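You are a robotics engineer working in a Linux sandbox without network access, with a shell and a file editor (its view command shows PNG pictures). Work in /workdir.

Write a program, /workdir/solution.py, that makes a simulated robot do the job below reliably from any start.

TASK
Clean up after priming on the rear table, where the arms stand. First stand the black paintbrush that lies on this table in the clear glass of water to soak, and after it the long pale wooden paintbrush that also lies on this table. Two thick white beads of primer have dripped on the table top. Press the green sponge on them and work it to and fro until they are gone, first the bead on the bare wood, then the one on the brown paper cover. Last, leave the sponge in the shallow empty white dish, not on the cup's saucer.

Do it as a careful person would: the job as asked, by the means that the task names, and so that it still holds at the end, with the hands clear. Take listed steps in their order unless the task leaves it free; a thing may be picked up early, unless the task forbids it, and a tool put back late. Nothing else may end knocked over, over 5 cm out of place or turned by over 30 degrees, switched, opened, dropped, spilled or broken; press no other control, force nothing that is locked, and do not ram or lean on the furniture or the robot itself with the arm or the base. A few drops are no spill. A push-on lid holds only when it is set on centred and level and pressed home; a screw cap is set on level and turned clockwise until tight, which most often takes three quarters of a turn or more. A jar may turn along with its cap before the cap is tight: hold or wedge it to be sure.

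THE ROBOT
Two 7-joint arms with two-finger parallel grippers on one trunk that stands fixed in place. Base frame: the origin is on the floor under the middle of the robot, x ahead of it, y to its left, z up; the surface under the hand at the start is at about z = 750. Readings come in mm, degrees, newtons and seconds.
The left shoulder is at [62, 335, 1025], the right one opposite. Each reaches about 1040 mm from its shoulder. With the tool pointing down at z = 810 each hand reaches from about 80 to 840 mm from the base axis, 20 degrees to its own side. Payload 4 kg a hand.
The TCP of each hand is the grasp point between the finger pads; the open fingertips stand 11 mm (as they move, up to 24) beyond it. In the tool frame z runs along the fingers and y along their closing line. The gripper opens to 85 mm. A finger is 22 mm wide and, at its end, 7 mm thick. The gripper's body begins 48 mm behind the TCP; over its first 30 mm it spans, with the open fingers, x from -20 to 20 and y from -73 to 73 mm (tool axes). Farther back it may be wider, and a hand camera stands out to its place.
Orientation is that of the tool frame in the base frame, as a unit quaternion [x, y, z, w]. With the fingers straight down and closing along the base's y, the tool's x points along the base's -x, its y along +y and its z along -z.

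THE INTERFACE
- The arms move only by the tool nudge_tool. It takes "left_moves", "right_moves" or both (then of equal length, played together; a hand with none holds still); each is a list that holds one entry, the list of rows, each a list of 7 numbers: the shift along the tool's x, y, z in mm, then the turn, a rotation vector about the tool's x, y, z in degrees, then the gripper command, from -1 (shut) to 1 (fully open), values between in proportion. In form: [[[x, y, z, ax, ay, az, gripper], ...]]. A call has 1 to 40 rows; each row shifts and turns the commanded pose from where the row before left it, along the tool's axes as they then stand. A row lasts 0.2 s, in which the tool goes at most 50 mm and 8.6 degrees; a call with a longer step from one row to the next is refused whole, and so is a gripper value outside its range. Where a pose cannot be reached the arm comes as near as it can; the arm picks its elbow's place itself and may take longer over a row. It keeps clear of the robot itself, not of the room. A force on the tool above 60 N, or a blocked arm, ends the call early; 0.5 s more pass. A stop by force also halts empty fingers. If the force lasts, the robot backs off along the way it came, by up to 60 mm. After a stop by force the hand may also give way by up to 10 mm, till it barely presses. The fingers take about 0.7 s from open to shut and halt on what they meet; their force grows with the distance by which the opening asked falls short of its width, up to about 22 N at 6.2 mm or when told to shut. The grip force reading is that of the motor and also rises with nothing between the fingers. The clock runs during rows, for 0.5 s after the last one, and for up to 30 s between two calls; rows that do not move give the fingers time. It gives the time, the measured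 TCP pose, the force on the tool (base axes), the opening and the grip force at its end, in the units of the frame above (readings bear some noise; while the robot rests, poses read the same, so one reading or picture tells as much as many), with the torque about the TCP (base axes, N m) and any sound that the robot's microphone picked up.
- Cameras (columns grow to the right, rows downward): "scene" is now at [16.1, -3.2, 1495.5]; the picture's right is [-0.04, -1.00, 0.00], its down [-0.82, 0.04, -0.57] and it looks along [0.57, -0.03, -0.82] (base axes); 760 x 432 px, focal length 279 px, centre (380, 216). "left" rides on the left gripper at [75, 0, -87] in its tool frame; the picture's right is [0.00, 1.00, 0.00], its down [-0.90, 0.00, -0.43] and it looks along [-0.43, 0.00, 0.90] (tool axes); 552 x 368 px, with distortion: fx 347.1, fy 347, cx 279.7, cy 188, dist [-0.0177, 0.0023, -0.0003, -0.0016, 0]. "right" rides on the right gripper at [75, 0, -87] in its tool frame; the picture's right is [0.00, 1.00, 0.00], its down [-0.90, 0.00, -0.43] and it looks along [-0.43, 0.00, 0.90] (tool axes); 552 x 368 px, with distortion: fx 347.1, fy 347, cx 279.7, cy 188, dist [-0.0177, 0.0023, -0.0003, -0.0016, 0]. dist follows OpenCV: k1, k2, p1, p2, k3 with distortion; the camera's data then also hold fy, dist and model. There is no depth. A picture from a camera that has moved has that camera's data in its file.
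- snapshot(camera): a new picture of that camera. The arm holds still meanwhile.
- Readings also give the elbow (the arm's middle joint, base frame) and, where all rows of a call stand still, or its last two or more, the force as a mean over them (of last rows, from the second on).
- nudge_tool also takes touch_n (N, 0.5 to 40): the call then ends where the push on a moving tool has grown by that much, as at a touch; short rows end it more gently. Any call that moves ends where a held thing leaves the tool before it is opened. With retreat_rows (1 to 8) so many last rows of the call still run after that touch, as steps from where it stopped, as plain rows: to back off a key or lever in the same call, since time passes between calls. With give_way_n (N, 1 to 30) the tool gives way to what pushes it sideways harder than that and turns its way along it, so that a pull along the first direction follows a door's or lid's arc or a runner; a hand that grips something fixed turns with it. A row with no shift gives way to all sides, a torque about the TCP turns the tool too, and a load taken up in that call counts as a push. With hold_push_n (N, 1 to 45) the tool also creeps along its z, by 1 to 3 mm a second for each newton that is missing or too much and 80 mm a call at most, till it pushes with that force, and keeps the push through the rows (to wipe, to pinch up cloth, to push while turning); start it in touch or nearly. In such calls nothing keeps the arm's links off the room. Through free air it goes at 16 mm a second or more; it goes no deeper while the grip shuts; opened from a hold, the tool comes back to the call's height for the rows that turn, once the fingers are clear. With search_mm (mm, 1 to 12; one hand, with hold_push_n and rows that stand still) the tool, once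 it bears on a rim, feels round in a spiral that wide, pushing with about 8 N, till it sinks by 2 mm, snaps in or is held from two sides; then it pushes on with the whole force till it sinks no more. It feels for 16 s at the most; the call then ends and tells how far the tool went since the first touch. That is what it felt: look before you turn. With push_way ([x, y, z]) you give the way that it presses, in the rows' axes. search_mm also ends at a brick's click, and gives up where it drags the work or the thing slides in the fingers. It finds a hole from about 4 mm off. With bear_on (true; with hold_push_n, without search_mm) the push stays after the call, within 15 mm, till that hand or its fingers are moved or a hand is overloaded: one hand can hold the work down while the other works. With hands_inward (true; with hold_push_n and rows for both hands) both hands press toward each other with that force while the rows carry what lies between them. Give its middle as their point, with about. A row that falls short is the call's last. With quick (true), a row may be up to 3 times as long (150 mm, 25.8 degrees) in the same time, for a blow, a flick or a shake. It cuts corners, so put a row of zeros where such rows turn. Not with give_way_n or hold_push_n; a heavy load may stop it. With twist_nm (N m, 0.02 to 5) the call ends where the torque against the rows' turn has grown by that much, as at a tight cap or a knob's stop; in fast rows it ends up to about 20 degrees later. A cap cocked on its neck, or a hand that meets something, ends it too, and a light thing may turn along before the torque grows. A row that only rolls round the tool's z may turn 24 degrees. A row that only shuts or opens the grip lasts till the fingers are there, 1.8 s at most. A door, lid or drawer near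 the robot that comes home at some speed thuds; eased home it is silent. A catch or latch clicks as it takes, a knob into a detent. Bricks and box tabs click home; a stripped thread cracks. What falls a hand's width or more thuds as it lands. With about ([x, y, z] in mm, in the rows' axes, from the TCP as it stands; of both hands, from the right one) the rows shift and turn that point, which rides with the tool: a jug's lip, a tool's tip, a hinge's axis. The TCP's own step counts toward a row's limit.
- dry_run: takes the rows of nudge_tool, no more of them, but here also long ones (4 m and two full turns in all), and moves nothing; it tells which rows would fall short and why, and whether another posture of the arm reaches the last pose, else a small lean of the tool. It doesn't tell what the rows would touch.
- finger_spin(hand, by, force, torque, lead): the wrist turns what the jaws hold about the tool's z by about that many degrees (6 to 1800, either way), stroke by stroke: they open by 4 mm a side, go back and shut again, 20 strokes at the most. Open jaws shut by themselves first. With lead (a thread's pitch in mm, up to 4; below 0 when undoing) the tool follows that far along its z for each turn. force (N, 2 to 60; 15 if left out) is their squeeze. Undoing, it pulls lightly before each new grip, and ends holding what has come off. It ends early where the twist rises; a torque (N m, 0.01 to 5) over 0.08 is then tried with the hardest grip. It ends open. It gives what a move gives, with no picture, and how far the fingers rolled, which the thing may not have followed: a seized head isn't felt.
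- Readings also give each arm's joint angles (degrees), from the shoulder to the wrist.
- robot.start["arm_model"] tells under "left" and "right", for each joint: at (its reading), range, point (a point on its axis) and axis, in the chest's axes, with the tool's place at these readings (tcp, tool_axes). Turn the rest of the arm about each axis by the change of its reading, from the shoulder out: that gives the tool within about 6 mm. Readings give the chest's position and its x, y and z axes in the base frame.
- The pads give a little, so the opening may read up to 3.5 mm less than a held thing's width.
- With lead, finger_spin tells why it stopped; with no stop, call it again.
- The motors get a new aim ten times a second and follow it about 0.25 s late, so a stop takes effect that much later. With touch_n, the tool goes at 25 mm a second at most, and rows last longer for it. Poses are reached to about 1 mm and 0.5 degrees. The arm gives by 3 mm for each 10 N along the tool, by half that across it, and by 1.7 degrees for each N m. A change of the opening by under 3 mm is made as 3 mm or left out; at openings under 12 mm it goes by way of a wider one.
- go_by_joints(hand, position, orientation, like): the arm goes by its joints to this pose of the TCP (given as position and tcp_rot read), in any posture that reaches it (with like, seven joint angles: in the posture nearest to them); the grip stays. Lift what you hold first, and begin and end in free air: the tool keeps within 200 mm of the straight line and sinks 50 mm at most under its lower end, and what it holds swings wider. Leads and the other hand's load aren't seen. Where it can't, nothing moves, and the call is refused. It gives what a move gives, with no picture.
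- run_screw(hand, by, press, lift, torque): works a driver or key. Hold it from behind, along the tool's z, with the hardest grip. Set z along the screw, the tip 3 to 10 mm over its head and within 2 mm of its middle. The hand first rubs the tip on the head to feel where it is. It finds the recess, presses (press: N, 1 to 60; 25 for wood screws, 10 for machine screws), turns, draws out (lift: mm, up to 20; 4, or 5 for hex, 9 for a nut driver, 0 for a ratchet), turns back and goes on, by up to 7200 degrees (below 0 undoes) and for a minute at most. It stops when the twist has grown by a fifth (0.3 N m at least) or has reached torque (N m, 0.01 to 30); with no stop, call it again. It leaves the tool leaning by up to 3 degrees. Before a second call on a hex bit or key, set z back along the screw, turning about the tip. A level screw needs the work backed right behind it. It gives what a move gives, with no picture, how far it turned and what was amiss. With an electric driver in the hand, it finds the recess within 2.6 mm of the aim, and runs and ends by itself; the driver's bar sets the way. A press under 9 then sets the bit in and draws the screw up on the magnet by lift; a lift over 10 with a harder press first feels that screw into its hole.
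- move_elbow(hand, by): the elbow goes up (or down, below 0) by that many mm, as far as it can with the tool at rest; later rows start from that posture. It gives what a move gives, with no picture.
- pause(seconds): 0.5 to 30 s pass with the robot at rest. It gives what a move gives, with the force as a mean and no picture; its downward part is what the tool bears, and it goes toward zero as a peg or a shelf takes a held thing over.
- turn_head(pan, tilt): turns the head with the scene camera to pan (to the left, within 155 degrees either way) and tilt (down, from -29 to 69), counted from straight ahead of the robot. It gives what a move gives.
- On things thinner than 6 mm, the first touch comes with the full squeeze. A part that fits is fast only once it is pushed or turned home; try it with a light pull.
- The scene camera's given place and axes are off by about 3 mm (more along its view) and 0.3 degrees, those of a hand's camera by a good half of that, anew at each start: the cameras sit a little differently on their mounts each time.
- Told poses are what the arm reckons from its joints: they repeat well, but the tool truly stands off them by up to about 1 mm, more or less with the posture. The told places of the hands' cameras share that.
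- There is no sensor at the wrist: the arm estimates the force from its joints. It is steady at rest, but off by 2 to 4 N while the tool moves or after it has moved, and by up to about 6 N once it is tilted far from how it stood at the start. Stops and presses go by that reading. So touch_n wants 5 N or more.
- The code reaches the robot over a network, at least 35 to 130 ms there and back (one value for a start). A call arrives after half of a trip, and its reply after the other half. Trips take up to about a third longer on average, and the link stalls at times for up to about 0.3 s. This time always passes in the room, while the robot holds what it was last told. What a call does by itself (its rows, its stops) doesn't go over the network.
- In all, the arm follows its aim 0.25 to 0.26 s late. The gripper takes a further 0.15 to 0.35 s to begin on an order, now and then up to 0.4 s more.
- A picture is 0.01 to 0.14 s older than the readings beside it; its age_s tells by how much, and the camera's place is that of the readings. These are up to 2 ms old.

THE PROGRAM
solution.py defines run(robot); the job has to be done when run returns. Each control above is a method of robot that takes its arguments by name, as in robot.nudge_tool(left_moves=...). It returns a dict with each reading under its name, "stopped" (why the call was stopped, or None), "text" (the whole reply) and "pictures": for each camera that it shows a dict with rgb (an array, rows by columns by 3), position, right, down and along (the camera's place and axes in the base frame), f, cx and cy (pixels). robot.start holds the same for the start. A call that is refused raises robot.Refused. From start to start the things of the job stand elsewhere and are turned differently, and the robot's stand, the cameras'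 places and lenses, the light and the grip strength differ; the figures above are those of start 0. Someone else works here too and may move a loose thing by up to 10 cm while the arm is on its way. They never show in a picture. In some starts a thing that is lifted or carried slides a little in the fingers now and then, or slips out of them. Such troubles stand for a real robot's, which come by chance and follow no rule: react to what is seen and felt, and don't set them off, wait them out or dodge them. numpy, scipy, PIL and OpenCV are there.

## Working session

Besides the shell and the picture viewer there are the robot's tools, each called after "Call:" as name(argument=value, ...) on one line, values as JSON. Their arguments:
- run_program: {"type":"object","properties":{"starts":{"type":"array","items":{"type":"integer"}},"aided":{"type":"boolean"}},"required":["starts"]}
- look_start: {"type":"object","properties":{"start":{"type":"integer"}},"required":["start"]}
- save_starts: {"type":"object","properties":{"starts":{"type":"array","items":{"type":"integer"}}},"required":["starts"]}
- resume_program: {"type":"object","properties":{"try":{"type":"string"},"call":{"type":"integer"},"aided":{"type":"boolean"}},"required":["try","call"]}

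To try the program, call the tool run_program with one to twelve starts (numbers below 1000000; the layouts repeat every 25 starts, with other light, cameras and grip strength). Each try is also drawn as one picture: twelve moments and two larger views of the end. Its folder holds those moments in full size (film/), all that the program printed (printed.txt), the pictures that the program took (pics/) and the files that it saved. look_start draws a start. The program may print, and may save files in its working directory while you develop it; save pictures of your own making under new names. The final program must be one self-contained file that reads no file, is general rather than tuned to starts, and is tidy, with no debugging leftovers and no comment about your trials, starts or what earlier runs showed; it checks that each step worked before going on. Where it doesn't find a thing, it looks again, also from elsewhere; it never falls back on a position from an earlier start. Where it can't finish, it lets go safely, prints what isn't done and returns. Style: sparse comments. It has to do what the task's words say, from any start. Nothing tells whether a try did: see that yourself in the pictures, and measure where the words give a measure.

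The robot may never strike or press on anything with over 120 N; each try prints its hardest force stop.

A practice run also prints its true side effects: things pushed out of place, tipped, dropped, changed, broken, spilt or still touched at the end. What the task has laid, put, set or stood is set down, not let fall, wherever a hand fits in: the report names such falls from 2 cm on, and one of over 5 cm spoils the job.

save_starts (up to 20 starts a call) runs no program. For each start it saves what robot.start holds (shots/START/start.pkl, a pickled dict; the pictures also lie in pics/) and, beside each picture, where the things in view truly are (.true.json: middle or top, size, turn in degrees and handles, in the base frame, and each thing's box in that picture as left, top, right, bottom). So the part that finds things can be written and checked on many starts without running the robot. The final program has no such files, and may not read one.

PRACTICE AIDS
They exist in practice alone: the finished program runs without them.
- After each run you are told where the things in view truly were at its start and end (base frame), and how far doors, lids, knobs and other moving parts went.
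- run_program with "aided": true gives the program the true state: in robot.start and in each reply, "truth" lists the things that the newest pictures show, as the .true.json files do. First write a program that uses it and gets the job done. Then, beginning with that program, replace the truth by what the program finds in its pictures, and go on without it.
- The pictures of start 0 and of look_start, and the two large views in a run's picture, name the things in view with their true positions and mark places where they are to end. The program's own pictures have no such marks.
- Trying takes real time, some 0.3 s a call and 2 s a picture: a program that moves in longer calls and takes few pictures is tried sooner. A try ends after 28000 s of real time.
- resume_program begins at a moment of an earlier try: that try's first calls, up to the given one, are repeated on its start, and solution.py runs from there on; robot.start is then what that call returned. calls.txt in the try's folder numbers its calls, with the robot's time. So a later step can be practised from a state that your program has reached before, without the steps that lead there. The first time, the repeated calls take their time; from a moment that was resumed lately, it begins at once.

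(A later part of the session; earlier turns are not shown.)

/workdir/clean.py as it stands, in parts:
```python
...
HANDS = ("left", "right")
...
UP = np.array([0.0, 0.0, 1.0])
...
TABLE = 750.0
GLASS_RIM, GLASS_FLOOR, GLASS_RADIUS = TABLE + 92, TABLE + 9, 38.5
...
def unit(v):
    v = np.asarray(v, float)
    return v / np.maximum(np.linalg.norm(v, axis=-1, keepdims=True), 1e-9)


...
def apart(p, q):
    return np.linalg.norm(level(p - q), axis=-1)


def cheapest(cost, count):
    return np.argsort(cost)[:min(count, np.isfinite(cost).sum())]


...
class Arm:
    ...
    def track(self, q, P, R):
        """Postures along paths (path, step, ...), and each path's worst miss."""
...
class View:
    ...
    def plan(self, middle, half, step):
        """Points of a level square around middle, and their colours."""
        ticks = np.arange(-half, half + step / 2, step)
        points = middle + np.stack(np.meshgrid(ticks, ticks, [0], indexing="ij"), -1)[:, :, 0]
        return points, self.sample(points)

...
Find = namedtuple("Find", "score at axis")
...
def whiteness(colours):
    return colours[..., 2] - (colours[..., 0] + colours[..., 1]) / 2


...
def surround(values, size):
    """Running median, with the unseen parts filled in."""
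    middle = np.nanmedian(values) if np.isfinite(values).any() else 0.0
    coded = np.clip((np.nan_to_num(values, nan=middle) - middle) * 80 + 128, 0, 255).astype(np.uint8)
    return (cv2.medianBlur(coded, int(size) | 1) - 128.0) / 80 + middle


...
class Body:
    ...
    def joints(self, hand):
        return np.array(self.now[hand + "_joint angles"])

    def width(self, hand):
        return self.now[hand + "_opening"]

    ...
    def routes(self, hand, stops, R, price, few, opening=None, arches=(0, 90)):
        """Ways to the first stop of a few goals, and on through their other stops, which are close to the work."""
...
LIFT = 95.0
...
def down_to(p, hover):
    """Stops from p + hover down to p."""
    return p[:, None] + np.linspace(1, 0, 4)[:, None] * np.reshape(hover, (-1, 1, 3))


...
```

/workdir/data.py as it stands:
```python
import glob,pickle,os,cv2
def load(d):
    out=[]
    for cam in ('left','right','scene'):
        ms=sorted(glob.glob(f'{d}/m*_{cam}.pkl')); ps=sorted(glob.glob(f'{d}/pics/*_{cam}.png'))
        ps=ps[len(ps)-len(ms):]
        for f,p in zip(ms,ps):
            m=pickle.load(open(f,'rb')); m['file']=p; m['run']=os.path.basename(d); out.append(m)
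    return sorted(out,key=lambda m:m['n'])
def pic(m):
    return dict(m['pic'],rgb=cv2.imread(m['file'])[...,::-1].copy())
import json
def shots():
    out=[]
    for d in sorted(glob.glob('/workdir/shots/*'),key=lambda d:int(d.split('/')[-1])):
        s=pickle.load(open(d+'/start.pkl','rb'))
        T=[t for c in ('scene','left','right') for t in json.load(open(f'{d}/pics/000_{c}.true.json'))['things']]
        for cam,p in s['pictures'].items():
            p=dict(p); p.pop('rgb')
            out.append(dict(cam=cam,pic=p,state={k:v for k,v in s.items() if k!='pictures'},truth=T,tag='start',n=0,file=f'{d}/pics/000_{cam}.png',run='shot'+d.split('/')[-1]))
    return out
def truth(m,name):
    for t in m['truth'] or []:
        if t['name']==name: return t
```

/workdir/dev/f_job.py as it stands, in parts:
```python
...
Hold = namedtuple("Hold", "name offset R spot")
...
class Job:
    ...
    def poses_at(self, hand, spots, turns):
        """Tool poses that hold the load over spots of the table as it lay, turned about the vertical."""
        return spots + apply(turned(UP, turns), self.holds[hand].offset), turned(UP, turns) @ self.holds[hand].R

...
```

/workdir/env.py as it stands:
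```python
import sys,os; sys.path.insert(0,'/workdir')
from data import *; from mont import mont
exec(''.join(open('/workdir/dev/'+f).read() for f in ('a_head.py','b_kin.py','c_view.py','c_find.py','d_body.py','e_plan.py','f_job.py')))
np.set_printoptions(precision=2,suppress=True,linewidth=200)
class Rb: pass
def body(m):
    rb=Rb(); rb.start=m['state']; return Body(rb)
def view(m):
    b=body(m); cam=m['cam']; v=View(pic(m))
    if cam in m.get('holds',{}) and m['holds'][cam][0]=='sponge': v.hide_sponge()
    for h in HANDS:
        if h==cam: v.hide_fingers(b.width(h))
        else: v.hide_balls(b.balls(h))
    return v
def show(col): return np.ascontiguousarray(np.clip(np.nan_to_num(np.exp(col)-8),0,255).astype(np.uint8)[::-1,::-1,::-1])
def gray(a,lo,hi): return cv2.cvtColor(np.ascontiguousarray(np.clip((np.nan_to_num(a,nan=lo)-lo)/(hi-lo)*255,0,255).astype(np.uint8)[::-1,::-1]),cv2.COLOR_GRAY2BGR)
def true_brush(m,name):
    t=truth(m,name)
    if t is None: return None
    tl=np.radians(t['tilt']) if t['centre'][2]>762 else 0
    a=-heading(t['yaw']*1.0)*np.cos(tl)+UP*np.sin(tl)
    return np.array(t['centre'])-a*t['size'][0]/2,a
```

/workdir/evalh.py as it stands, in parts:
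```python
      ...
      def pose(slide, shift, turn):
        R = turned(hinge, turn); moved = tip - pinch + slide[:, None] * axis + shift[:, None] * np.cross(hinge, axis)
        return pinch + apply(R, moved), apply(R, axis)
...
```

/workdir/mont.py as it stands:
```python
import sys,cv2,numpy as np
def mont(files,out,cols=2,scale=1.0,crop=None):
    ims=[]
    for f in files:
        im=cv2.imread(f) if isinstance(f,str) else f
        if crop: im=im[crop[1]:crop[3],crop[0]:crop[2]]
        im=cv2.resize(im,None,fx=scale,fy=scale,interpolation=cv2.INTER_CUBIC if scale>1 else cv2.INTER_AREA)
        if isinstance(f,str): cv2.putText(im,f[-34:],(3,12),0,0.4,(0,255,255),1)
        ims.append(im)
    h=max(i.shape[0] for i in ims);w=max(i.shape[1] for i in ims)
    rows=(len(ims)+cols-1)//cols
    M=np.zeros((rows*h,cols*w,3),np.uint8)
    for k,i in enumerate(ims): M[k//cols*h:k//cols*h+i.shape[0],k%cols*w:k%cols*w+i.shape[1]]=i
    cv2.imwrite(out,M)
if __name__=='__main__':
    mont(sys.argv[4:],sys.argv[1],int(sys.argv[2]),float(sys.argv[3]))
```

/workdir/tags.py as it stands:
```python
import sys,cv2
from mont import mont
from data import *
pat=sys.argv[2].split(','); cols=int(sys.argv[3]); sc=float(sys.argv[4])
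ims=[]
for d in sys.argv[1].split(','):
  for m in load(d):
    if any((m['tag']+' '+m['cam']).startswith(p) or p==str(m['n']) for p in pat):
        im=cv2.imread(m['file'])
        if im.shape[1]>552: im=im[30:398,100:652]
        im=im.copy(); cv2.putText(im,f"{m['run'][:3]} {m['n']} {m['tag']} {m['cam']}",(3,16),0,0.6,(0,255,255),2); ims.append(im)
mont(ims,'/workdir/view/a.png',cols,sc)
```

```bash
cd /workdir && sed -n 88,110p runs/007_start8/printed.txt | cut -c1-220; sed -n 215,240p runs/007_start8/calls.txt | cut -c1-200; sed -n 135,160p runs/007_start2/printed.txt | cut -c1-220; python - <<'EOF'
from env import *
for d,ns in (('runs/007_start8',(214,217,224,231)),('runs/007_start2',range(395,430))):
  for m in load(d):
    if m['n'] in ns:
        b=body(m); p,R=b.pose('right'); print(d,m['n'],m['tag'],p,R[:,0],R[:,2],b.joints('right'))
print(b.arms['right'].low,b.arms['right'].high)
EOF
```

```text
#214 t=435 confirm dish guess (0.66 [ 363.2 -337.3  765. ] -180/0) -> (0.80 [ 367.7 -339.3  765. ] -180/0) true [366.0, -341.0, 758.0] 85.0 [750.0, 766.0]
#217 t=439 strongest [put_away] (0.51 [ 367.1 -341.   765. ] -180/0) true [367.0, -339.0, 867.0] None 887.0 true [366.0, -341.0, 758.0] 85.0 [750.0, 766.0]
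#219 t=443 feel [put_away] left 0.7 F [-0.9, 0.5, 2.0] 
#224 t=449 strongest [put_away] (0.56 [ 369.2 -335.4  761. ] -94/0) true [369.0, -339.0, 779.0] None 797.0 true [366.0, -341.0, 758.0] 85.0 [750.0, 766.0]
#224 t=449 strongest [put_away] (0.56 [ 366.7 -343.5  765. ] -180/0) true [369.0, -339.0, 779.0] None 797.0 true [366.0, -341.0, 758.0] 85.0 [750.0, 766.0]
Done: leave the sponge in the dish
Trouble: the right arm found no way back: it found no way there; nothing moved
  #229 go_by_joints
#231 t=467 survey False roll [ 915.4 -254.4  975. ] shun [array([355.9, 234.4, 750. ]), array([ 728.2, -124.7,  750. ])]
#234 t=472 confirm glass guess (0.71 [477.9 375.4 841. ] -180/0) -> (0.75 [478.3 375.  841. ] -180/0) true [477.0, 376.0, 796.0] -5.0 [750.0, 842.0]
#234 t=472 fit_standing black brush mid [480.4 412.9 856.5] (0.95 [477.4 363.4 760. ] -94/63) true [479.0, 414.0, 853.0] -88.0 [760.0, 946.0]
#234 t=472 fit_standing pale brush mid [469.8 425.2 874.5] (0.47 [472.1 351.9 760. ] -88/57) true [467.0, 426.0, 876.0] -89.0 [759.0, 992.0]
#237 t=474 confirm glass guess (0.75 [478.3 375.  841. ] -180/0) -> (0.75 [478.5 375.2 841. ] -180/0) true [477.0, 376.0, 796.0] -5.0 [750.0, 842.0]
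#237 t=474 fit_standing black brush mid [480.7 413.3 858. ] (0.90 [476.8 366.8 760. ] -95/65) true [479.0, 414.0, 853.0] -88.0 [760.0, 946.0]
#237 t=474 fit_standing pale brush mid [473.4 425.2 881.6] (0.45 [474.1 364.3 760. ] -89/63) true [467.0, 426.0, 876.0] -89.0 [759.0, 992.0]
Done: check the brushes and clear the hands
time 477.6 calls 239
215 435.6 s dry_run
216 438.9 s nudge_tool
217 439.0 s snapshot
218 440.6 s nudge_tool
219 443.2 s nudge_tool
220 445.0 s nudge_tool
221 447.1 s nudge_tool
222 447.3 s dry_run
223 448.6 s nudge_tool
224 448.7 s snapshot
225 450.7 s nudge_tool
226 452.3 s pause
227 453.5 s nudge_tool
228 465.9 s go_by_joints
229 467.0 s turn_head
230 467.1 s snapshot
231 468.1 s dry_run
232 471.7 s nudge_tool
233 471.7 s snapshot
234 472.3 s dry_run
235 473.5 s nudge_tool
236 473.6 s snapshot
237 474.0 s dry_run
238 477.6 s nudge_tool
#372 t=822 white_marks left 0 seen 0.95 sponge in tool [-1.1 -0.2 31.1] w 39.1 g 5.7
#375 t=824 white_marks left 11 seen 0.72 sponge in tool [-1.5 -0.2 30.5] w 39.1 g 5.6
Done: wipe the bead off the wood
#379 t=832 feel [rub] left 4.2 F [-1.1, -1.1, 7.3] 
#385 t=850 white_marks left 0 seen 0.97 sponge in tool [-2.1  0.5 29.8] w 39.1 g 5.4
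#388 t=852 white_marks left 0 seen 0.64 sponge in tool [-1.9  0.8 29.4] w 39.1 g 5.2
Done: wipe the bead off the paper
#391 t=857 confirm dish guess (0.58 [ 475.7 -384.3  765. ] -180/0) -> (0.79 [ 465.2 -383.6  765. ] -180/0) true [466.0, -384.0, 758.0] -27.0 [750.0, 766.0]
Trouble: the sponge cannot be brought to the dish
#396 t=870 feel [lay_down] left 3.8 F [-0.1, -0.8, 3.1] 
#402 t=881 survey False roll [ 942.8 -213.6  975. ] shun [array([371.7, 284.1, 750. ]), array([747.6, -79. , 750. ])]
#405 t=887 confirm sponge guess (0.61 [ 493.7 -101.2  750. ] -120/0) -> (0.81 [ 480.9 -104.2  750. ] -116/0) true [481.0, -102.0, 766.0] None 782.0
#408 t=892 strongest [sponge_hand] (0.76 [ 485.  -104.1  750. ] -118/0) true [481.0, -102.0, 766.0] None 782.0 true [466.0, -384.0, 758.0] -27.0 [750.0, 766.0]
#410 t=896 feel [sponge_hand] left 0.4 F [0.3, 0.5, 2.3] 
#416 t=904 confirm dish guess (0.79 [ 465.2 -383.6  765. ] -180/0) -> (0.78 [ 470.7 -387.8  765. ] -180/0) true [466.0, -384.0, 758.0] -27.0 [750.0, 766.0]
#419 t=910 strongest [put_away] (0.45 [ 470.4 -383.3  765. ] -180/0) true [470.0, -387.0, 864.0] None 884.0 true [466.0, -384.0, 758.0] -27.0 [750.0, 766.0]
#421 t=914 feel [put_away] left 1.7 F [0.0, -0.2, 2.8] 
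#426 t=920 strongest [put_away] (0.67 [ 474.3 -385.3  761. ] 172/0) true [470.0, -387.0, 778.0] None 799.0 true [466.0, -384.0, 758.0] -27.0 [750.0, 766.0]
#426 t=920 strongest [put_away] (0.56 [ 466.6 -381.9  765. ] -180/0) true [470.0, -387.0, 778.0] None 799.0 true [466.0, -384.0, 758.0] -27.0 [750.0, 766.0]
Done: leave the sponge in the dish
#431 t=929 confirm glass guess (0.73 [400.1 464.8 841. ] -180/0) -> (0.77 [400.1 464.4 841. ] -180/0) true [399.0, 466.0, 796.0] -176.0 [750.0, 842.0]
#431 t=929 fit_standing black brush mid [386.1 499.3 854.7] (0.86 [403.  449.2 760. ] -71/61) true [386.0, 499.0, 849.0] -64.0 [759.0, 940.0]
#431 t=929 fit_standing pale brush mid [372.3 506.1 868.7] (0.49 [409.3 433.3 760. ] -63/53) true [369.0, 508.0, 876.0] -67.0 [759.0, 992.0]
#434 t=931 confirm glass guess (0.77 [400.1 464.4 841. ] -180/0) -> (0.72 [400.4 465.3 841. ] -180/0) true [399.0, 466.0, 796.0] -176.0 [750.0, 842.0]
#434 t=931 fit_standing black brush mid [386.5 500.8 858.8] (0.88 [397.4 457.2 760. ] -76/66) true [386.0, 499.0, 849.0] -64.0 [759.0, 940.0]
#434 t=931 fit_standing pale brush mid [370.3 504.1 876.7] (0.49 [391.1 437.4 760. ] -73/59) true [369.0, 508.0, 876.0] -67.0 [759.0, 992.0]
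runs/007_start8 214 confirm:dish put_away [ 358.3 -226.1 1015.8] [-0.86 -0.43  0.26] [-0.36  0.16 -0.92] [ 43.6  21.4  49.9  97.7 157.5 -91.5  35.8]
runs/007_start8 217 put_away [ 367.8 -346.3  895. ] [-0.02 -0.97 -0.25] [-0.    0.25 -0.97] [ 13.   17.6  37.5 123.7 149.5 -52.7 133.5]
runs/007_start8 224 put_away [ 367.1 -381.4  960.2] [-0.01 -0.99 -0.12] [ 0.    0.12 -0.99] [ 20.5   8.8  42.3 116.8 165.5 -60.  118.8]
runs/007_start8 231 survey [ 270.3 -660.  1159.4] [ 0.5  -0.86  0.  ] [-0. -0. -1.] [-57.8  10.6  -0.3  73.9   0.3  95.3  -2.3]
runs/007_start2 402 survey [ 270.8 -660.7 1159.9] [ 0.5  -0.87 -0.  ] [ 0.  0. -1.] [-104.    26.5  -79.1   71.8   26.4  101.4  -28.3]
runs/007_start2 405 confirm:sponge sponge_hand [ 469.4 -104.2  945.3] [ 0.49 -0.86  0.14] [ 0.16 -0.07 -0.99] [-110.1  -34.6 -119.4   96.   -27.4   59.9  -63.6]
runs/007_start2 408 sponge_hand put_away [483.5 -98.7 880.7] [ 0.43  0.86 -0.25] [-0.11 -0.23 -0.97] [-132.9  -44.3 -150.1   78.5  -11.1   73.2   45. ]
runs/007_start2 413 sponge_hand put_away [482.8 -99.2 877.9] [ 0.42  0.87 -0.26] [-0.12 -0.23 -0.97] [-132.9  -44.5 -150.3   78.6  -11.1   73.1   45.4]
runs/007_start2 416 confirm:dish put_away [ 474.4 -392.6 1040.7] [0.49 0.87 0.09] [ 0.54 -0.22 -0.81] [-122.5    4.4 -123.4  121.9   34.    30.6   33.8]
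runs/007_start2 419 put_away [ 465.4 -386.7  895. ] [-0.95  0.19 -0.26] [ 0.26 -0.05 -0.96] [-53.3  30.7 -63.5 120.5  52.   40.5 126.1]
runs/007_start2 426 put_away [ 473.9 -389.2  963.8] [-0.86  0.49  0.11] [-0.09  0.06 -0.99] [-47.4  37.4 -62.7  91.6  29.4  76.2 130.4]
[-175. -126. -175.    2. -175. -117. -175.] [175. 126. 175. 145. 175. 117. 175.]
```

```bash
cd /workdir && cat > rep.py <<'EOF'
from env import *
class Stop(Exception): pass
class Stub:
    class Refused(Exception): pass
    def __init__(s,m): s.start=m['state']
    def dry_run(s,**k): return {'text':'ok'}
    def nudge_tool(s,**k): raise Stop()
def job(m):
    j=Job(Stub(m)); j.holds={h:Hold(*v) for h,v in m['holds'].items()}; j.body.load=dict(m['load']); j.body.rods=dict(m['rods']); j.known={k:Find(*v) for k,v in m['known'].items()}
    for h in HANDS: j.body.opening[h]=j.body.width(h)
    if 'glass' in j.known: j.body.posts['glass']=(j.known['glass'].at,GLASS_RADIUS+2,GLASS_RIM)
    return j
def get(d,n): return [m for m in load('runs/'+d) if m['n']==n][0]
EOF
python - <<'EOF'
from rep import *
m=get('007_start2',391); j=job(m); b=j.body; hand='right'
print(b.pose(hand),b.joints(hand))
p, R = j.poses_at(hand, np.array([465,-384,TABLE + 11]), np.arange(0, 360, 15.0))
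price=np.zeros(len(p))
for ar in ((0,90),(170,250)):
  r=b.routes(hand,down_to(p,LIFT*UP),R,price,np.arange(24),None,ar)
  print(np.isfinite(r.cost).sum(), np.sort(r.cost)[:12])
  Q,miss=b.arms[hand].track(b.joints(hand),r.P,r.R); print((miss<1.5).sum())
for i in cheapest(r.cost,5): print(r.goal[i],r.Q[i,-1])
import glob
Q=np.array([[body(m).joints(h) for h in HANDS] for d in glob.glob('runs/00[67]*') for m in load(d)])
for h in (0,1): print(np.percentile(Q[:,h],[0,2,10,50,90,98,100],axis=0).round())
EOF
sed -n 389,398p runs/007_start2/calls.txt
```

```text
(array([ 270.7, -660.7, 1160. ]), array([[ 0.5 , -0.87,  0.  ],
       [-0.87, -0.5 ,  0.  ],
       [ 0.  , -0.  , -1.  ]])) [-104.    26.5  -79.2   71.9   26.5  101.4  -28.3]
389 853.0 s dry_run
390 857.4 s nudge_tool
391 857.5 s snapshot
392 859.3 s pause
393 859.4 s snapshot
394 859.8 s dry_run
395 863.4 s nudge_tool
396 870.2 s nudge_tool
397 872.0 s nudge_tool
398 874.2 s nudge_toolTraceback (most recent call last):
  File "<stdin>", line 4, in <module>
  File "<string>", line 1029, in poses_at
KeyError: 'right'
```

```bash
cd /workdir && python - <<'EOF'
from rep import *
for m in load('runs/007_start2'):
    if m['n']>380: print(m['n'],m['cam'],m['tag'],list(m['holds']),m['state']['right_position'],m['state']['time'])
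EOF
ls runs/007_start2/ | tail -60 | tr '\n' ' '
```

```text
385 left primer_left wipe ['left'] [270.8, -660.7, 1159.9] 850.3
388 left primer_left wipe ['left'] [270.8, -660.7, 1159.9] 852.3
391 left confirm:dish put_away ['left'] [270.7, -660.7, 1160.0] 857.4
393 left still_holds recover ['left'] [270.8, -660.8, 1159.9] 859.3
402 scene survey [] [270.8, -660.7, 1159.9] 881.2
405 right confirm:sponge sponge_hand [] [469.4, -104.2, 945.3] 886.9
408 right sponge_hand put_away [] [483.5, -98.7, 880.7] 891.6
413 right sponge_hand put_away ['right'] [482.8, -99.2, 877.9] 900.1
416 right confirm:dish put_away ['right'] [474.4, -392.6, 1040.7] 903.5
419 right put_away ['right'] [465.4, -386.7, 895.0] 909.5
426 right put_away [] [473.9, -389.2, 963.8] 919.9
431 left confirm:glass stands:black [] [270.4, -659.5, 1161.2] 929.3
434 left confirm:glass stands:pale [] [270.5, -659.4, 1161.2] 931.2
m269_right.pkl m279_right.pkl m281_right.pkl m290_scene.pkl m293_right.pkl m296_right.pkl m301_right.pkl m311_right.pkl m321_right.pkl m331_right.pkl m341_right.pkl m343_right.pkl m352_scene.pkl m355_left.pkl m358_left.pkl m363_left.pkl m372_left.pkl m375_left.pkl m385_left.pkl m388_left.pkl m391_left.pkl m393_left.pkl m402_scene.pkl m405_right.pkl m408_right.pkl m413_right.pkl m416_right.pkl m419_right.pkl m426_right.pkl m431_left.pkl m434_left.pkl marks106.png marks109.png marks119.png marks129.png marks139.png marks171.png marks174.png marks184.png marks187.png marks197.png marks200.png marks210.png marks213.png marks246.png marks249.png marks259.png marks269.png marks279.png marks311.png marks321.png marks331.png marks341.png marks372.png marks375.png marks385.png marks388.png pics printed.txt solution.py 
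```

```bash
cd /workdir && grep -n "white_marks" runs/007_start{2,4,10,8}/printed.txt runs/006_start0/printed.txt | cut -c1-90 | awk '{print $1,$5,$7}' | tr '\n' ';'; python - <<'EOF'
import cv2,glob
from mont import mont
fs=['runs/007_start2/marks%03d.png'%n for n in (106,109,119,129,139,171,184,246,311,372)]+['runs/007_start8/marks%03d.png'%n for n in (168,178,191,201,211)]
ims=[]
for f in fs:
    im=cv2.imread(f); cv2.putText(im,f[9:],(3,16),0,0.5,(255,0,255),2); ims.append(im)
mont(ims,'view/a.png',3,1.0)
EOF
```

```text
runs/007_start2/printed.txt:40:#106 565 0.97;runs/007_start2/printed.txt:41:#109 469 0.79;runs/007_start2/printed.txt:45:#119 302 0.98;runs/007_start2/printed.txt:49:#129 48 0.97;runs/007_start2/printed.txt:53:#139 68 0.97;runs/007_start2/printed.txt:64:#171 17 0.95;runs/007_start2/printed.txt:65:#174 5 0.71;runs/007_start2/printed.txt:69:#184 33 0.96;runs/007_start2/printed.txt:70:#187 3 0.69;runs/007_start2/printed.txt:74:#197 39 0.95;runs/007_start2/printed.txt:75:#200 9 0.68;runs/007_start2/printed.txt:79:#210 57 0.96;runs/007_start2/printed.txt:80:#213 15 0.67;runs/007_start2/printed.txt:91:#246 137 0.97;runs/007_start2/printed.txt:92:#249 17 0.82;runs/007_start2/printed.txt:96:#259 69 0.98;runs/007_start2/printed.txt:100:#269 121 0.97;runs/007_start2/printed.txt:104:#279 68 0.97;runs/007_start2/printed.txt:115:#311 94 0.98;runs/007_start2/printed.txt:119:#321 80 0.98;runs/007_start2/printed.txt:123:#331 45 0.97;runs/007_start2/printed.txt:127:#341 99 0.97;runs/007_start2/printed.txt:135:#372 0 0.95;runs/007_start2/printed.txt:136:#375 11 0.72;runs/007_start2/printed.txt:139:#385 0 0.97;runs/007_start2/printed.txt:140:#388 0 0.64;runs/007_start4/printed.txt:52:#146 286 0.96;runs/007_start4/printed.txt:53:#149 282 0.63;runs/007_start4/printed.txt:57:#159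 0 0.97;runs/007_start4/printed.txt:62:#169 28 0.97;runs/007_start4/printed.txt:66:#179 0 0.96;runs/007_start4/printed.txt:67:#182 0 0.61;runs/007_start10/printed.txt:76:#219 3 0.96;runs/007_start10/printed.txt:77:#222 40 0.67;runs/007_start10/printed.txt:82:#232 0 0.96;runs/007_start10/printed.txt:83:#235 0 0.63;runs/007_start8/printed.txt:68:#168 360 0.97;runs/007_start8/printed.txt:72:#178 45 0.96;runs/007_start8/printed.txt:73:#181 58 0.71;runs/007_start8/printed.txt:77:#191 0 0.97;runs/007_start8/printed.txt:82:#201 13 0.98;runs/007_start8/printed.txt:86:#211 0 0.98;runs/006_start0/printed.txt:146:#127 1 1.00;runs/006_start0/printed.txt:178:#137 14 1.00;runs/006_start0/printed.txt:212:#147 0 1.00;
```

View /workdir/view/a.png

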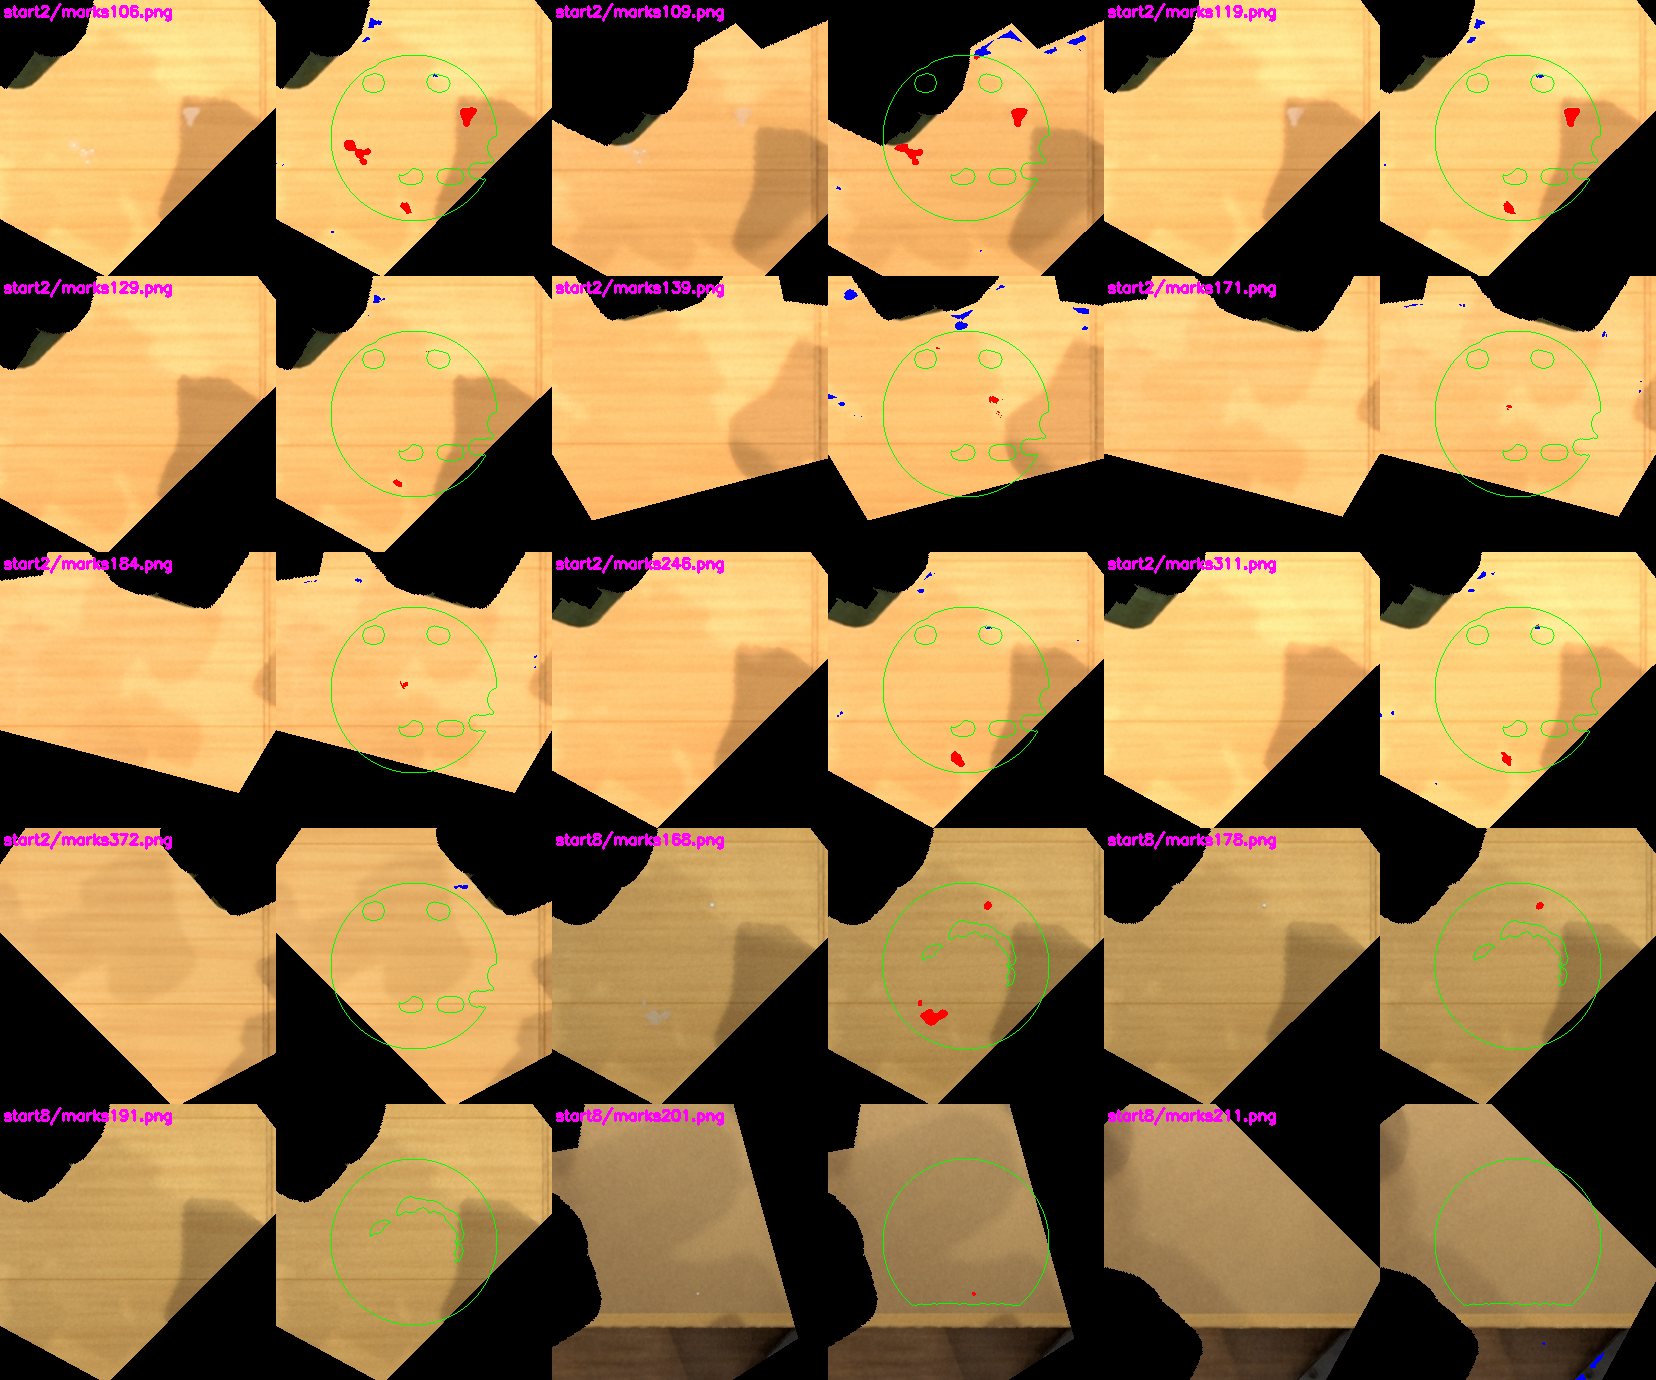

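```bash
cd /workdir && cat > evalm.py <<'EOF'
from env import *
import glob,warnings; warnings.simplefilter('ignore')
ims=[]
for d in sorted(glob.glob('runs/00[67]*')):
    beads=[]
    for l in open(d+'/printed.txt'):
        if 'yellowness' in l: beads.append(np.array([float(x) for x in l.split('[')[1].split(']')[0].split()]))
    for m in load(d):
        if not m['tag'].startswith('primer_left'): continue
        v=view(m); mid=max(beads,key=lambda b: unit(b-v.eye)@v.axes[2])
        points,col=v.plan(mid,110,0.8); col=cv2.GaussianBlur(col,(0,0),1.0)
        w=whiteness(col); bg=col[...,2]-col[...,1]; b=col[...,2]
        dw=w-surround(w,41); dbg=bg-surround(bg,41); db=b-surround(b,41)
        mask=(dw>0.045)&(db>0.05)&(apart(points,mid)<70)
        n,lab=cv2.connectedComponents(mask.astype(np.uint8))
        for i in range(1,n):
            k=lab==i
            if k.sum()>=6 and (dw[k].max()>0.07 or dbg[k].max()>0.05):
                print(d[5:],m['n'],'n',k.sum(),'at',(points[k].mean(0)-mid)[:2].round(),'dw %.3f dbg %.3f db %.3f'%(dw[k].max(),dbg[k].max(),db[k].max()),(np.exp(col[k][dw[k].argmax()])-8).round())
EOF
python evalm.py
```

```text
007_start10 219 n 117 at [ 28. -47.] dw 0.073 dbg 0.054 db 0.139 [190. 154.  96.]
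007_start10 222 n 243 at [ 29. -43.] dw 0.084 dbg 0.062 db 0.178 [183. 149.  92.]
007_start10 222 n 89 at [ 46. -43.] dw 0.087 dbg 0.063 db 0.189 [185. 150.  93.]
007_start10 232 n 14 at [-65. -10.] dw 0.110 dbg 0.095 db 0.168 [80. 65. 49.]
007_start10 235 n 13 at [-65. -23.] dw 0.112 dbg 0.092 db 0.127 [78. 63. 48.]
007_start2 106 n 231 at [-55.   7.] dw 0.103 dbg 0.064 db 0.146 [255. 219. 134.]
007_start2 106 n 115 at [-20. -22.] dw 0.073 dbg 0.036 db 0.101 [255. 207. 123.]
007_start2 106 n 372 at [-11.  45.] dw 0.301 dbg 0.261 db 0.335 [254. 227. 180.]
007_start2 106 n 249 at [ 18. -43.] dw 0.337 dbg 0.292 db 0.399 [237. 193. 156.]
007_start2 106 n 200 at [ 50. -24.] dw 0.078 dbg 0.054 db 0.114 [254. 233. 150.]
007_start2 109 n 335 at [-12.  44.] dw 0.329 dbg 0.276 db 0.312 [228. 192. 152.]
007_start2 109 n 6 at [-2. 41.] dw 0.065 dbg 0.052 db 0.072 [239. 187. 118.]
007_start2 109 n 29 at [10. 29.] dw 0.088 dbg 0.065 db 0.088 [244. 188. 118.]
007_start2 109 n 257 at [ 17. -42.] dw 0.266 dbg 0.234 db 0.260 [243. 194. 148.]
007_start2 109 n 101 at [ 66. -12.] dw 0.157 dbg 0.093 db 0.235 [255. 215. 139.]
007_start2 119 n 227 at [-56.   7.] dw 0.102 dbg 0.055 db 0.141 [255. 219. 135.]
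007_start2 119 n 233 at [ 17. -43.] dw 0.330 dbg 0.298 db 0.385 [236. 191. 151.]
007_start2 119 n 191 at [ 50. -23.] dw 0.085 dbg 0.055 db 0.116 [255. 235. 152.]
007_start2 129 n 190 at [-55.  12.] dw 0.091 dbg 0.052 db 0.129 [255. 209. 126.]
007_start2 129 n 150 at [ 50. -18.] dw 0.076 dbg 0.057 db 0.104 [255. 219. 140.]
007_start2 139 n 559 at [  6. -28.] dw 0.089 dbg 0.057 db 0.119 [255. 219. 140.]
007_start2 139 n 124 at [52. 24.] dw 0.081 dbg 0.057 db 0.104 [255. 211. 131.]
007_start2 139 n 77 at [68.  2.] dw 0.107 dbg 0.068 db 0.141 [254. 220. 141.]
007_start2 171 n 373 at [2. 4.] dw 0.079 dbg 0.052 db 0.110 [255. 221. 143.]
007_start2 174 n 125 at [-25. -47.] dw 0.082 dbg 0.053 db 0.117 [254. 223. 141.]
007_start2 174 n 57 at [ 26. -61.] dw 0.074 dbg 0.054 db 0.111 [253. 226. 142.]
007_start2 174 n 39 at [44. 52.] dw 0.090 dbg 0.053 db 0.128 [255. 227. 145.]
007_start2 184 n 341 at [3. 4.] dw 0.087 dbg 0.055 db 0.117 [255. 215. 139.]
007_start2 187 n 100 at [-26. -49.] dw 0.074 dbg 0.050 db 0.113 [255. 201. 126.]
007_start2 187 n 47 at [ 25. -62.] dw 0.080 dbg 0.055 db 0.127 [254. 203. 129.]
007_start2 187 n 30 at [43. 52.] dw 0.082 dbg 0.057 db 0.130 [254. 203. 129.]
007_start2 197 n 292 at [4. 3.] dw 0.083 dbg 0.057 db 0.120 [255. 206. 133.]
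007_start2 200 n 59 at [-61.  30.] dw 0.070 dbg 0.044 db 0.098 [255. 207. 129.]
007_start2 200 n 124 at [-26. -47.] dw 0.087 dbg 0.053 db 0.117 [255. 211. 133.]
007_start2 200 n 86 at [  4. -44.] dw 0.074 dbg 0.047 db 0.098 [255. 209. 132.]
007_start2 200 n 62 at [ 26. -61.] dw 0.086 dbg 0.053 db 0.130 [255. 215. 136.]
007_start2 200 n 15 at [42. 54.] dw 0.098 dbg 0.055 db 0.142 [255. 215. 137.]
007_start2 210 n 318 at [4. 4.] dw 0.083 dbg 0.055 db 0.118 [255. 221. 142.]
007_start2 213 n 59 at [-62.  28.] dw 0.072 dbg 0.046 db 0.108 [255. 206. 129.]
007_start2 213 n 122 at [-25. -49.] dw 0.072 dbg 0.045 db 0.101 [254. 209. 130.]
007_start2 213 n 84 at [  4. -45.] dw 0.087 dbg 0.053 db 0.122 [255. 209. 134.]
007_start2 213 n 48 at [ 26. -61.] dw 0.095 dbg 0.052 db 0.141 [255. 214. 136.]
007_start2 246 n 264 at [-55.   7.] dw 0.104 dbg 0.066 db 0.144 [254. 209. 128.]
007_start2 246 n 199 at [ 50. -24.] dw 0.079 dbg 0.050 db 0.113 [255. 223. 144.]
007_start2 249 n 15 at [ 5. 66.] dw 0.093 dbg 0.065 db 0.086 [239. 197. 123.]
007_start2 249 n 314 at [ 32. -35.] dw 0.080 dbg 0.055 db 0.110 [255. 224. 144.]
007_start2 249 n 74 at [ 62. -15.] dw 0.161 dbg 0.089 db 0.236 [255. 230. 148.]
007_start2 259 n 221 at [-55.   8.] dw 0.097 dbg 0.049 db 0.126 [255. 218. 133.]
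007_start2 259 n 76 at [-20. -29.] dw 0.075 dbg 0.044 db 0.103 [255. 206. 123.]
007_start2 259 n 201 at [ 50. -23.] dw 0.077 dbg 0.048 db 0.110 [255. 233. 150.]
007_start2 269 n 256 at [-56.   8.] dw 0.112 dbg 0.059 db 0.163 [255. 209. 129.]
007_start2 269 n 97 at [31. 37.] dw 0.074 dbg 0.045 db 0.102 [255. 204. 125.]
007_start2 269 n 135 at [ 50. -20.] dw 0.076 dbg 0.050 db 0.103 [255. 219. 141.]
007_start2 279 n 203 at [-55.  10.] dw 0.096 dbg 0.047 db 0.141 [255. 203. 123.]
007_start2 279 n 231 at [ 50. -23.] dw 0.085 dbg 0.058 db 0.117 [255. 214. 137.]
007_start2 311 n 218 at [-55.   9.] dw 0.094 dbg 0.053 db 0.124 [254. 222. 135.]
007_start2 311 n 65 at [-20. -26.] dw 0.072 dbg 0.040 db 0.102 [255. 207. 123.]
007_start2 311 n 227 at [ 51. -23.] dw 0.081 dbg 0.049 db 0.114 [255. 237. 151.]
007_start2 321 n 189 at [-56.  11.] dw 0.097 dbg 0.063 db 0.138 [254. 212. 129.]
007_start2 321 n 144 at [ 50. -21.] dw 0.072 dbg 0.048 db 0.095 [254. 226. 145.]
007_start2 331 n 193 at [-56.  11.] dw 0.088 dbg 0.045 db 0.127 [255. 205. 123.]
007_start2 331 n 134 at [-19.   5.] dw 0.063 dbg 0.051 db 0.084 [255. 198. 120.]
007_start2 331 n 205 at [ 50. -22.] dw 0.075 dbg 0.050 db 0.108 [255. 219. 140.]
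007_start2 341 n 226 at [-56.  10.] dw 0.097 dbg 0.058 db 0.137 [255. 217. 132.]
007_start2 341 n 62 at [-20. -28.] dw 0.073 dbg 0.042 db 0.108 [255. 204. 122.]
007_start2 341 n 174 at [ 50. -22.] dw 0.084 dbg 0.052 db 0.115 [255. 233. 151.]
007_start2 372 n 40 at [-24.  50.] dw 0.066 dbg 0.050 db 0.144 [252. 200. 126.]
007_start2 372 n 21 at [ 62. -31.] dw 0.070 dbg 0.052 db 0.116 [243. 193. 122.]
007_start2 375 n 52 at [  4. -23.] dw 0.089 dbg 0.059 db 0.124 [254. 208. 132.]
007_start2 375 n 61 at [62. 28.] dw 0.077 dbg 0.055 db 0.115 [255. 209. 131.]
007_start2 385 n 11 at [ 43. -55.] dw 0.139 dbg 0.114 db 0.073 [183. 146. 107.]
007_start2 388 n 10 at [ 43. -54.] dw 0.145 dbg 0.115 db 0.063 [186. 149. 110.]
007_start4 146 n 369 at [-32.  38.] dw 0.327 dbg 0.276 db 0.374 [216. 177. 129.]
007_start4 146 n 66 at [62. 24.] dw 0.065 dbg 0.057 db 0.101 [229. 172.  99.]
007_start4 149 n 366 at [-33.  37.] dw 0.311 dbg 0.260 db 0.311 [198. 161. 115.]
007_start4 149 n 6 at [ 3. 11.] dw 0.056 dbg 0.050 db 0.073 [213. 157.  89.]
007_start4 159 n 11 at [62. 26.] dw 0.057 dbg 0.051 db 0.076 [213. 158.  90.]
007_start4 169 n 18 at [-35. -36.] dw 0.161 dbg 0.122 db 0.283 [159. 123.  85.]
007_start4 169 n 20 at [-20. -43.] dw 0.162 dbg 0.131 db 0.296 [163. 127.  88.]
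007_start8 168 n 347 at [-40.  26.] dw 0.349 dbg 0.300 db 0.365 [175. 155. 123.]
007_start8 168 n 38 at [-30.  37.] dw 0.225 dbg 0.199 db 0.207 [176. 148. 107.]
007_start8 168 n 92 at [ 48. -17.] dw 0.325 dbg 0.279 db 0.443 [212. 191. 151.]
007_start8 178 n 9 at [-24. -12.] dw 0.054 dbg 0.053 db 0.084 [196. 157.  94.]
007_start8 178 n 76 at [ 48. -17.] dw 0.311 dbg 0.267 db 0.396 [215. 193. 150.]
007_start8 181 n 97 at [ 48. -17.] dw 0.301 dbg 0.245 db 0.374 [229. 206. 157.]
007_start8 201 n 24 at [-41.  -6.] dw 0.162 dbg 0.133 db 0.311 [170. 145. 109.]
```

```bash
cd /workdir && nproc && sed -n 1,32p runs/007_start4/printed.txt | cut -c1-250; sed -n 34,46p runs/007_start4/calls.txt; python tags.py runs/007_start4 "pick:black,confirm:black" 3 1
```

```text
2
#6 t=13 survey False roll [ 970.6 -309.6  975. ] shun [array([412.3, 180.8, 750. ]), array([ 782.9, -179.2,  750. ])]
#9 t=19 confirm glass guess (0.55 [666.9 290.8 841. ] -180/0) -> (0.67 [665.4 291.  841. ] -180/0) true [665.0, 290.0, 796.0] -150.0 [750.0, 842.0]
#12 t=22 confirm black brush guess (0.81 [852.6 324.  755.5] -81/0) -> (0.82 [853.2 324.  755.5] -83/0) true [852.0, 324.0, 755.0] -83.0 [748.0, 762.0]
#12 t=22 pick left 10 {'for_glass': True} none
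#14 t=27 pick right 10 {'for_glass': True} none
#14 t=27 pick left 10 {} none
#20 t=39 feel [pick] left 4.1 F [0.0, -2.1, 3.3] touch
#21 t=41 pick left 25 {} z [ 25.6   3.4 -96.6] y 26 fit 0.61 tip [-125.7   -0.3   22.2] w 10.4 true [852.0, 324.0, 755.0] -83.0 [748.0, 763.0]
  #22 MOVED flat paintbrush [852.0, 324.0, 755.0] -> [756.0, 298.0, 755.0] -83.0 -83.0 bring_nearer:black soak:black
  #22 MOVED brush water glass [665.0, 290.0, 796.0] -> [636.0, 281.0, 796.0] -150.0 -147.0 bring_nearer:black soak:black
#28 t=54 survey False roll [ 970.5 -309.6  975. ] shun [array([412.3, 180.8, 750. ]), array([ 782.9, -179.2,  750. ])]
#34 t=61 confirm black brush guess (0.82 [853.2 324.  755.5] -83/0) -> (0.82 [756.  298.2 755.5] -83/0) true [755.0, 298.0, 755.0] -83.0 [748.0, 762.0]
#40 t=71 feel [pick] left 3.8 F [2.6, -1.7, 0.9] touch
Trouble: the fingers missed the black brush
#48 t=84 survey False roll [ 970.4 -309.5  975. ] shun [array([412.3, 180.8, 750. ]), array([ 782.9, -179.2,  750. ])]
#51 t=89 confirm glass guess (0.67 [665.4 291.  841. ] -180/0) -> (0.71 [630.3 280.  841. ] -180/0) true [629.0, 278.0, 796.0] -146.0 [750.0, 842.0]
#51 t=89 fit_standing black brush mid [608.2 252.  850.4] (0.08 [657.  287.1 760. ] 36/56) true [756.0, 298.0, 755.0] -83.0 [748.0, 762.0]
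#54 t=91 confirm glass guess (0.71 [630.3 280.  841. ] -180/0) -> (0.75 [630.4 278.8 841. ] -180/0) true [629.0, 278.0, 796.0] -146.0 [750.0, 842.0]
#54 t=91 fit_standing black brush mid [662.3 264.6 849.5] (0.08 [623.4 312.  760. ] 129/56) true [756.0, 298.0, 755.0] -83.0 [748.0, 762.0]
#57 t=94 confirm black brush guess (0.82 [756.  298.2 755.5] -83/0) -> (0.81 [757.4 298.4 755.5] -83/0) true [756.0, 298.0, 755.0] -83.0 [748.0, 762.0]
#63 t=104 feel [pick] left 3.9 F [2.1, 0.0, 2.7] touch
#64 t=106 pick left 10 {'for_glass': True} z [  -0.6   -0.  -100. ] y -1 fit 0.80 tip [-143.5   -0.2   18.9] w 10.8 true [756.0, 298.0, 755.0] -83.0 [748.0, 762.0]
#70 t=120 strongest [watch] (0.81 [629.5 280.6 841. ] -180/0) true [629.0, 278.0, 796.0] -146.0 [750.0, 842.0]
#70 t=120 fit_held 0.79 dtip [-0.1 -0.4 -1.3] mid [646.7 344.5 963.7] (0.79 [632.1 287.6 872.5] -104/57) nominal [646.4 343.5 965.9] side 0.62 w [10.8] true [647.0, 343.0, 966.0] -105.0 [871.0, 1060.0]
#71 t=126 feel [stand] left 1.2 F [2.3, -1.1, 0.8] 
#72 t=126 strongest [stand] (0.73 [630.2 281.3 841. ] -180/0) true [629.0, 278.0, 796.0] -146.0 [750.0, 842.0]
#81 t=144 confirm glass guess (0.81 [629.5 280.6 841. ] -180/0) -> (0.67 [630.2 279.4 841. ] -180/0) true [629.0, 278.0, 796.0] -146.0 [750.0, 842.0]
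#81 t=144 fit_standing black brush mid [639.1 310.9 845.1] (0.95 [619.  246.6 760. ] -107/52) true [639.0, 312.0, 849.0] -106.0 [759.0, 939.0]
Done: stand the black brush in the glass
#89 t=156 confirm pale brush guess (0.65 [ 721.7 -307.1  755.5] -178/0) -> (0.80 [ 714.5 -308.2  755.5] -178/0) true [716.0, -307.0, 756.0] -178.0 [748.0, 764.0]
#95 t=168 feel [pick] left 5.0 F [0.4, -0.5, 1.3] touch
#96 t=170 pick right 10 {'for_glass': True} z [   0.6    0.4 -100. ] y -0 fit 0.86 tip [-180.5   -0.5   18.7] w 12.0 true [716.0, -307.0, 756.0] -178.0 [748.0, 764.0]
34 61.0 s snapshot
35 62.8 s dry_run
36 64.9 s nudge_tool
37 65.0 s snapshot
38 66.8 s nudge_tool
39 68.3 s nudge_tool
40 71.4 s nudge_tool
41 73.1 s nudge_tool
42 74.8 s pause
43 77.0 s nudge_tool
44 78.9 s nudge_tool
45 79.0 s dry_run
46 83.1 s nudge_tool
```

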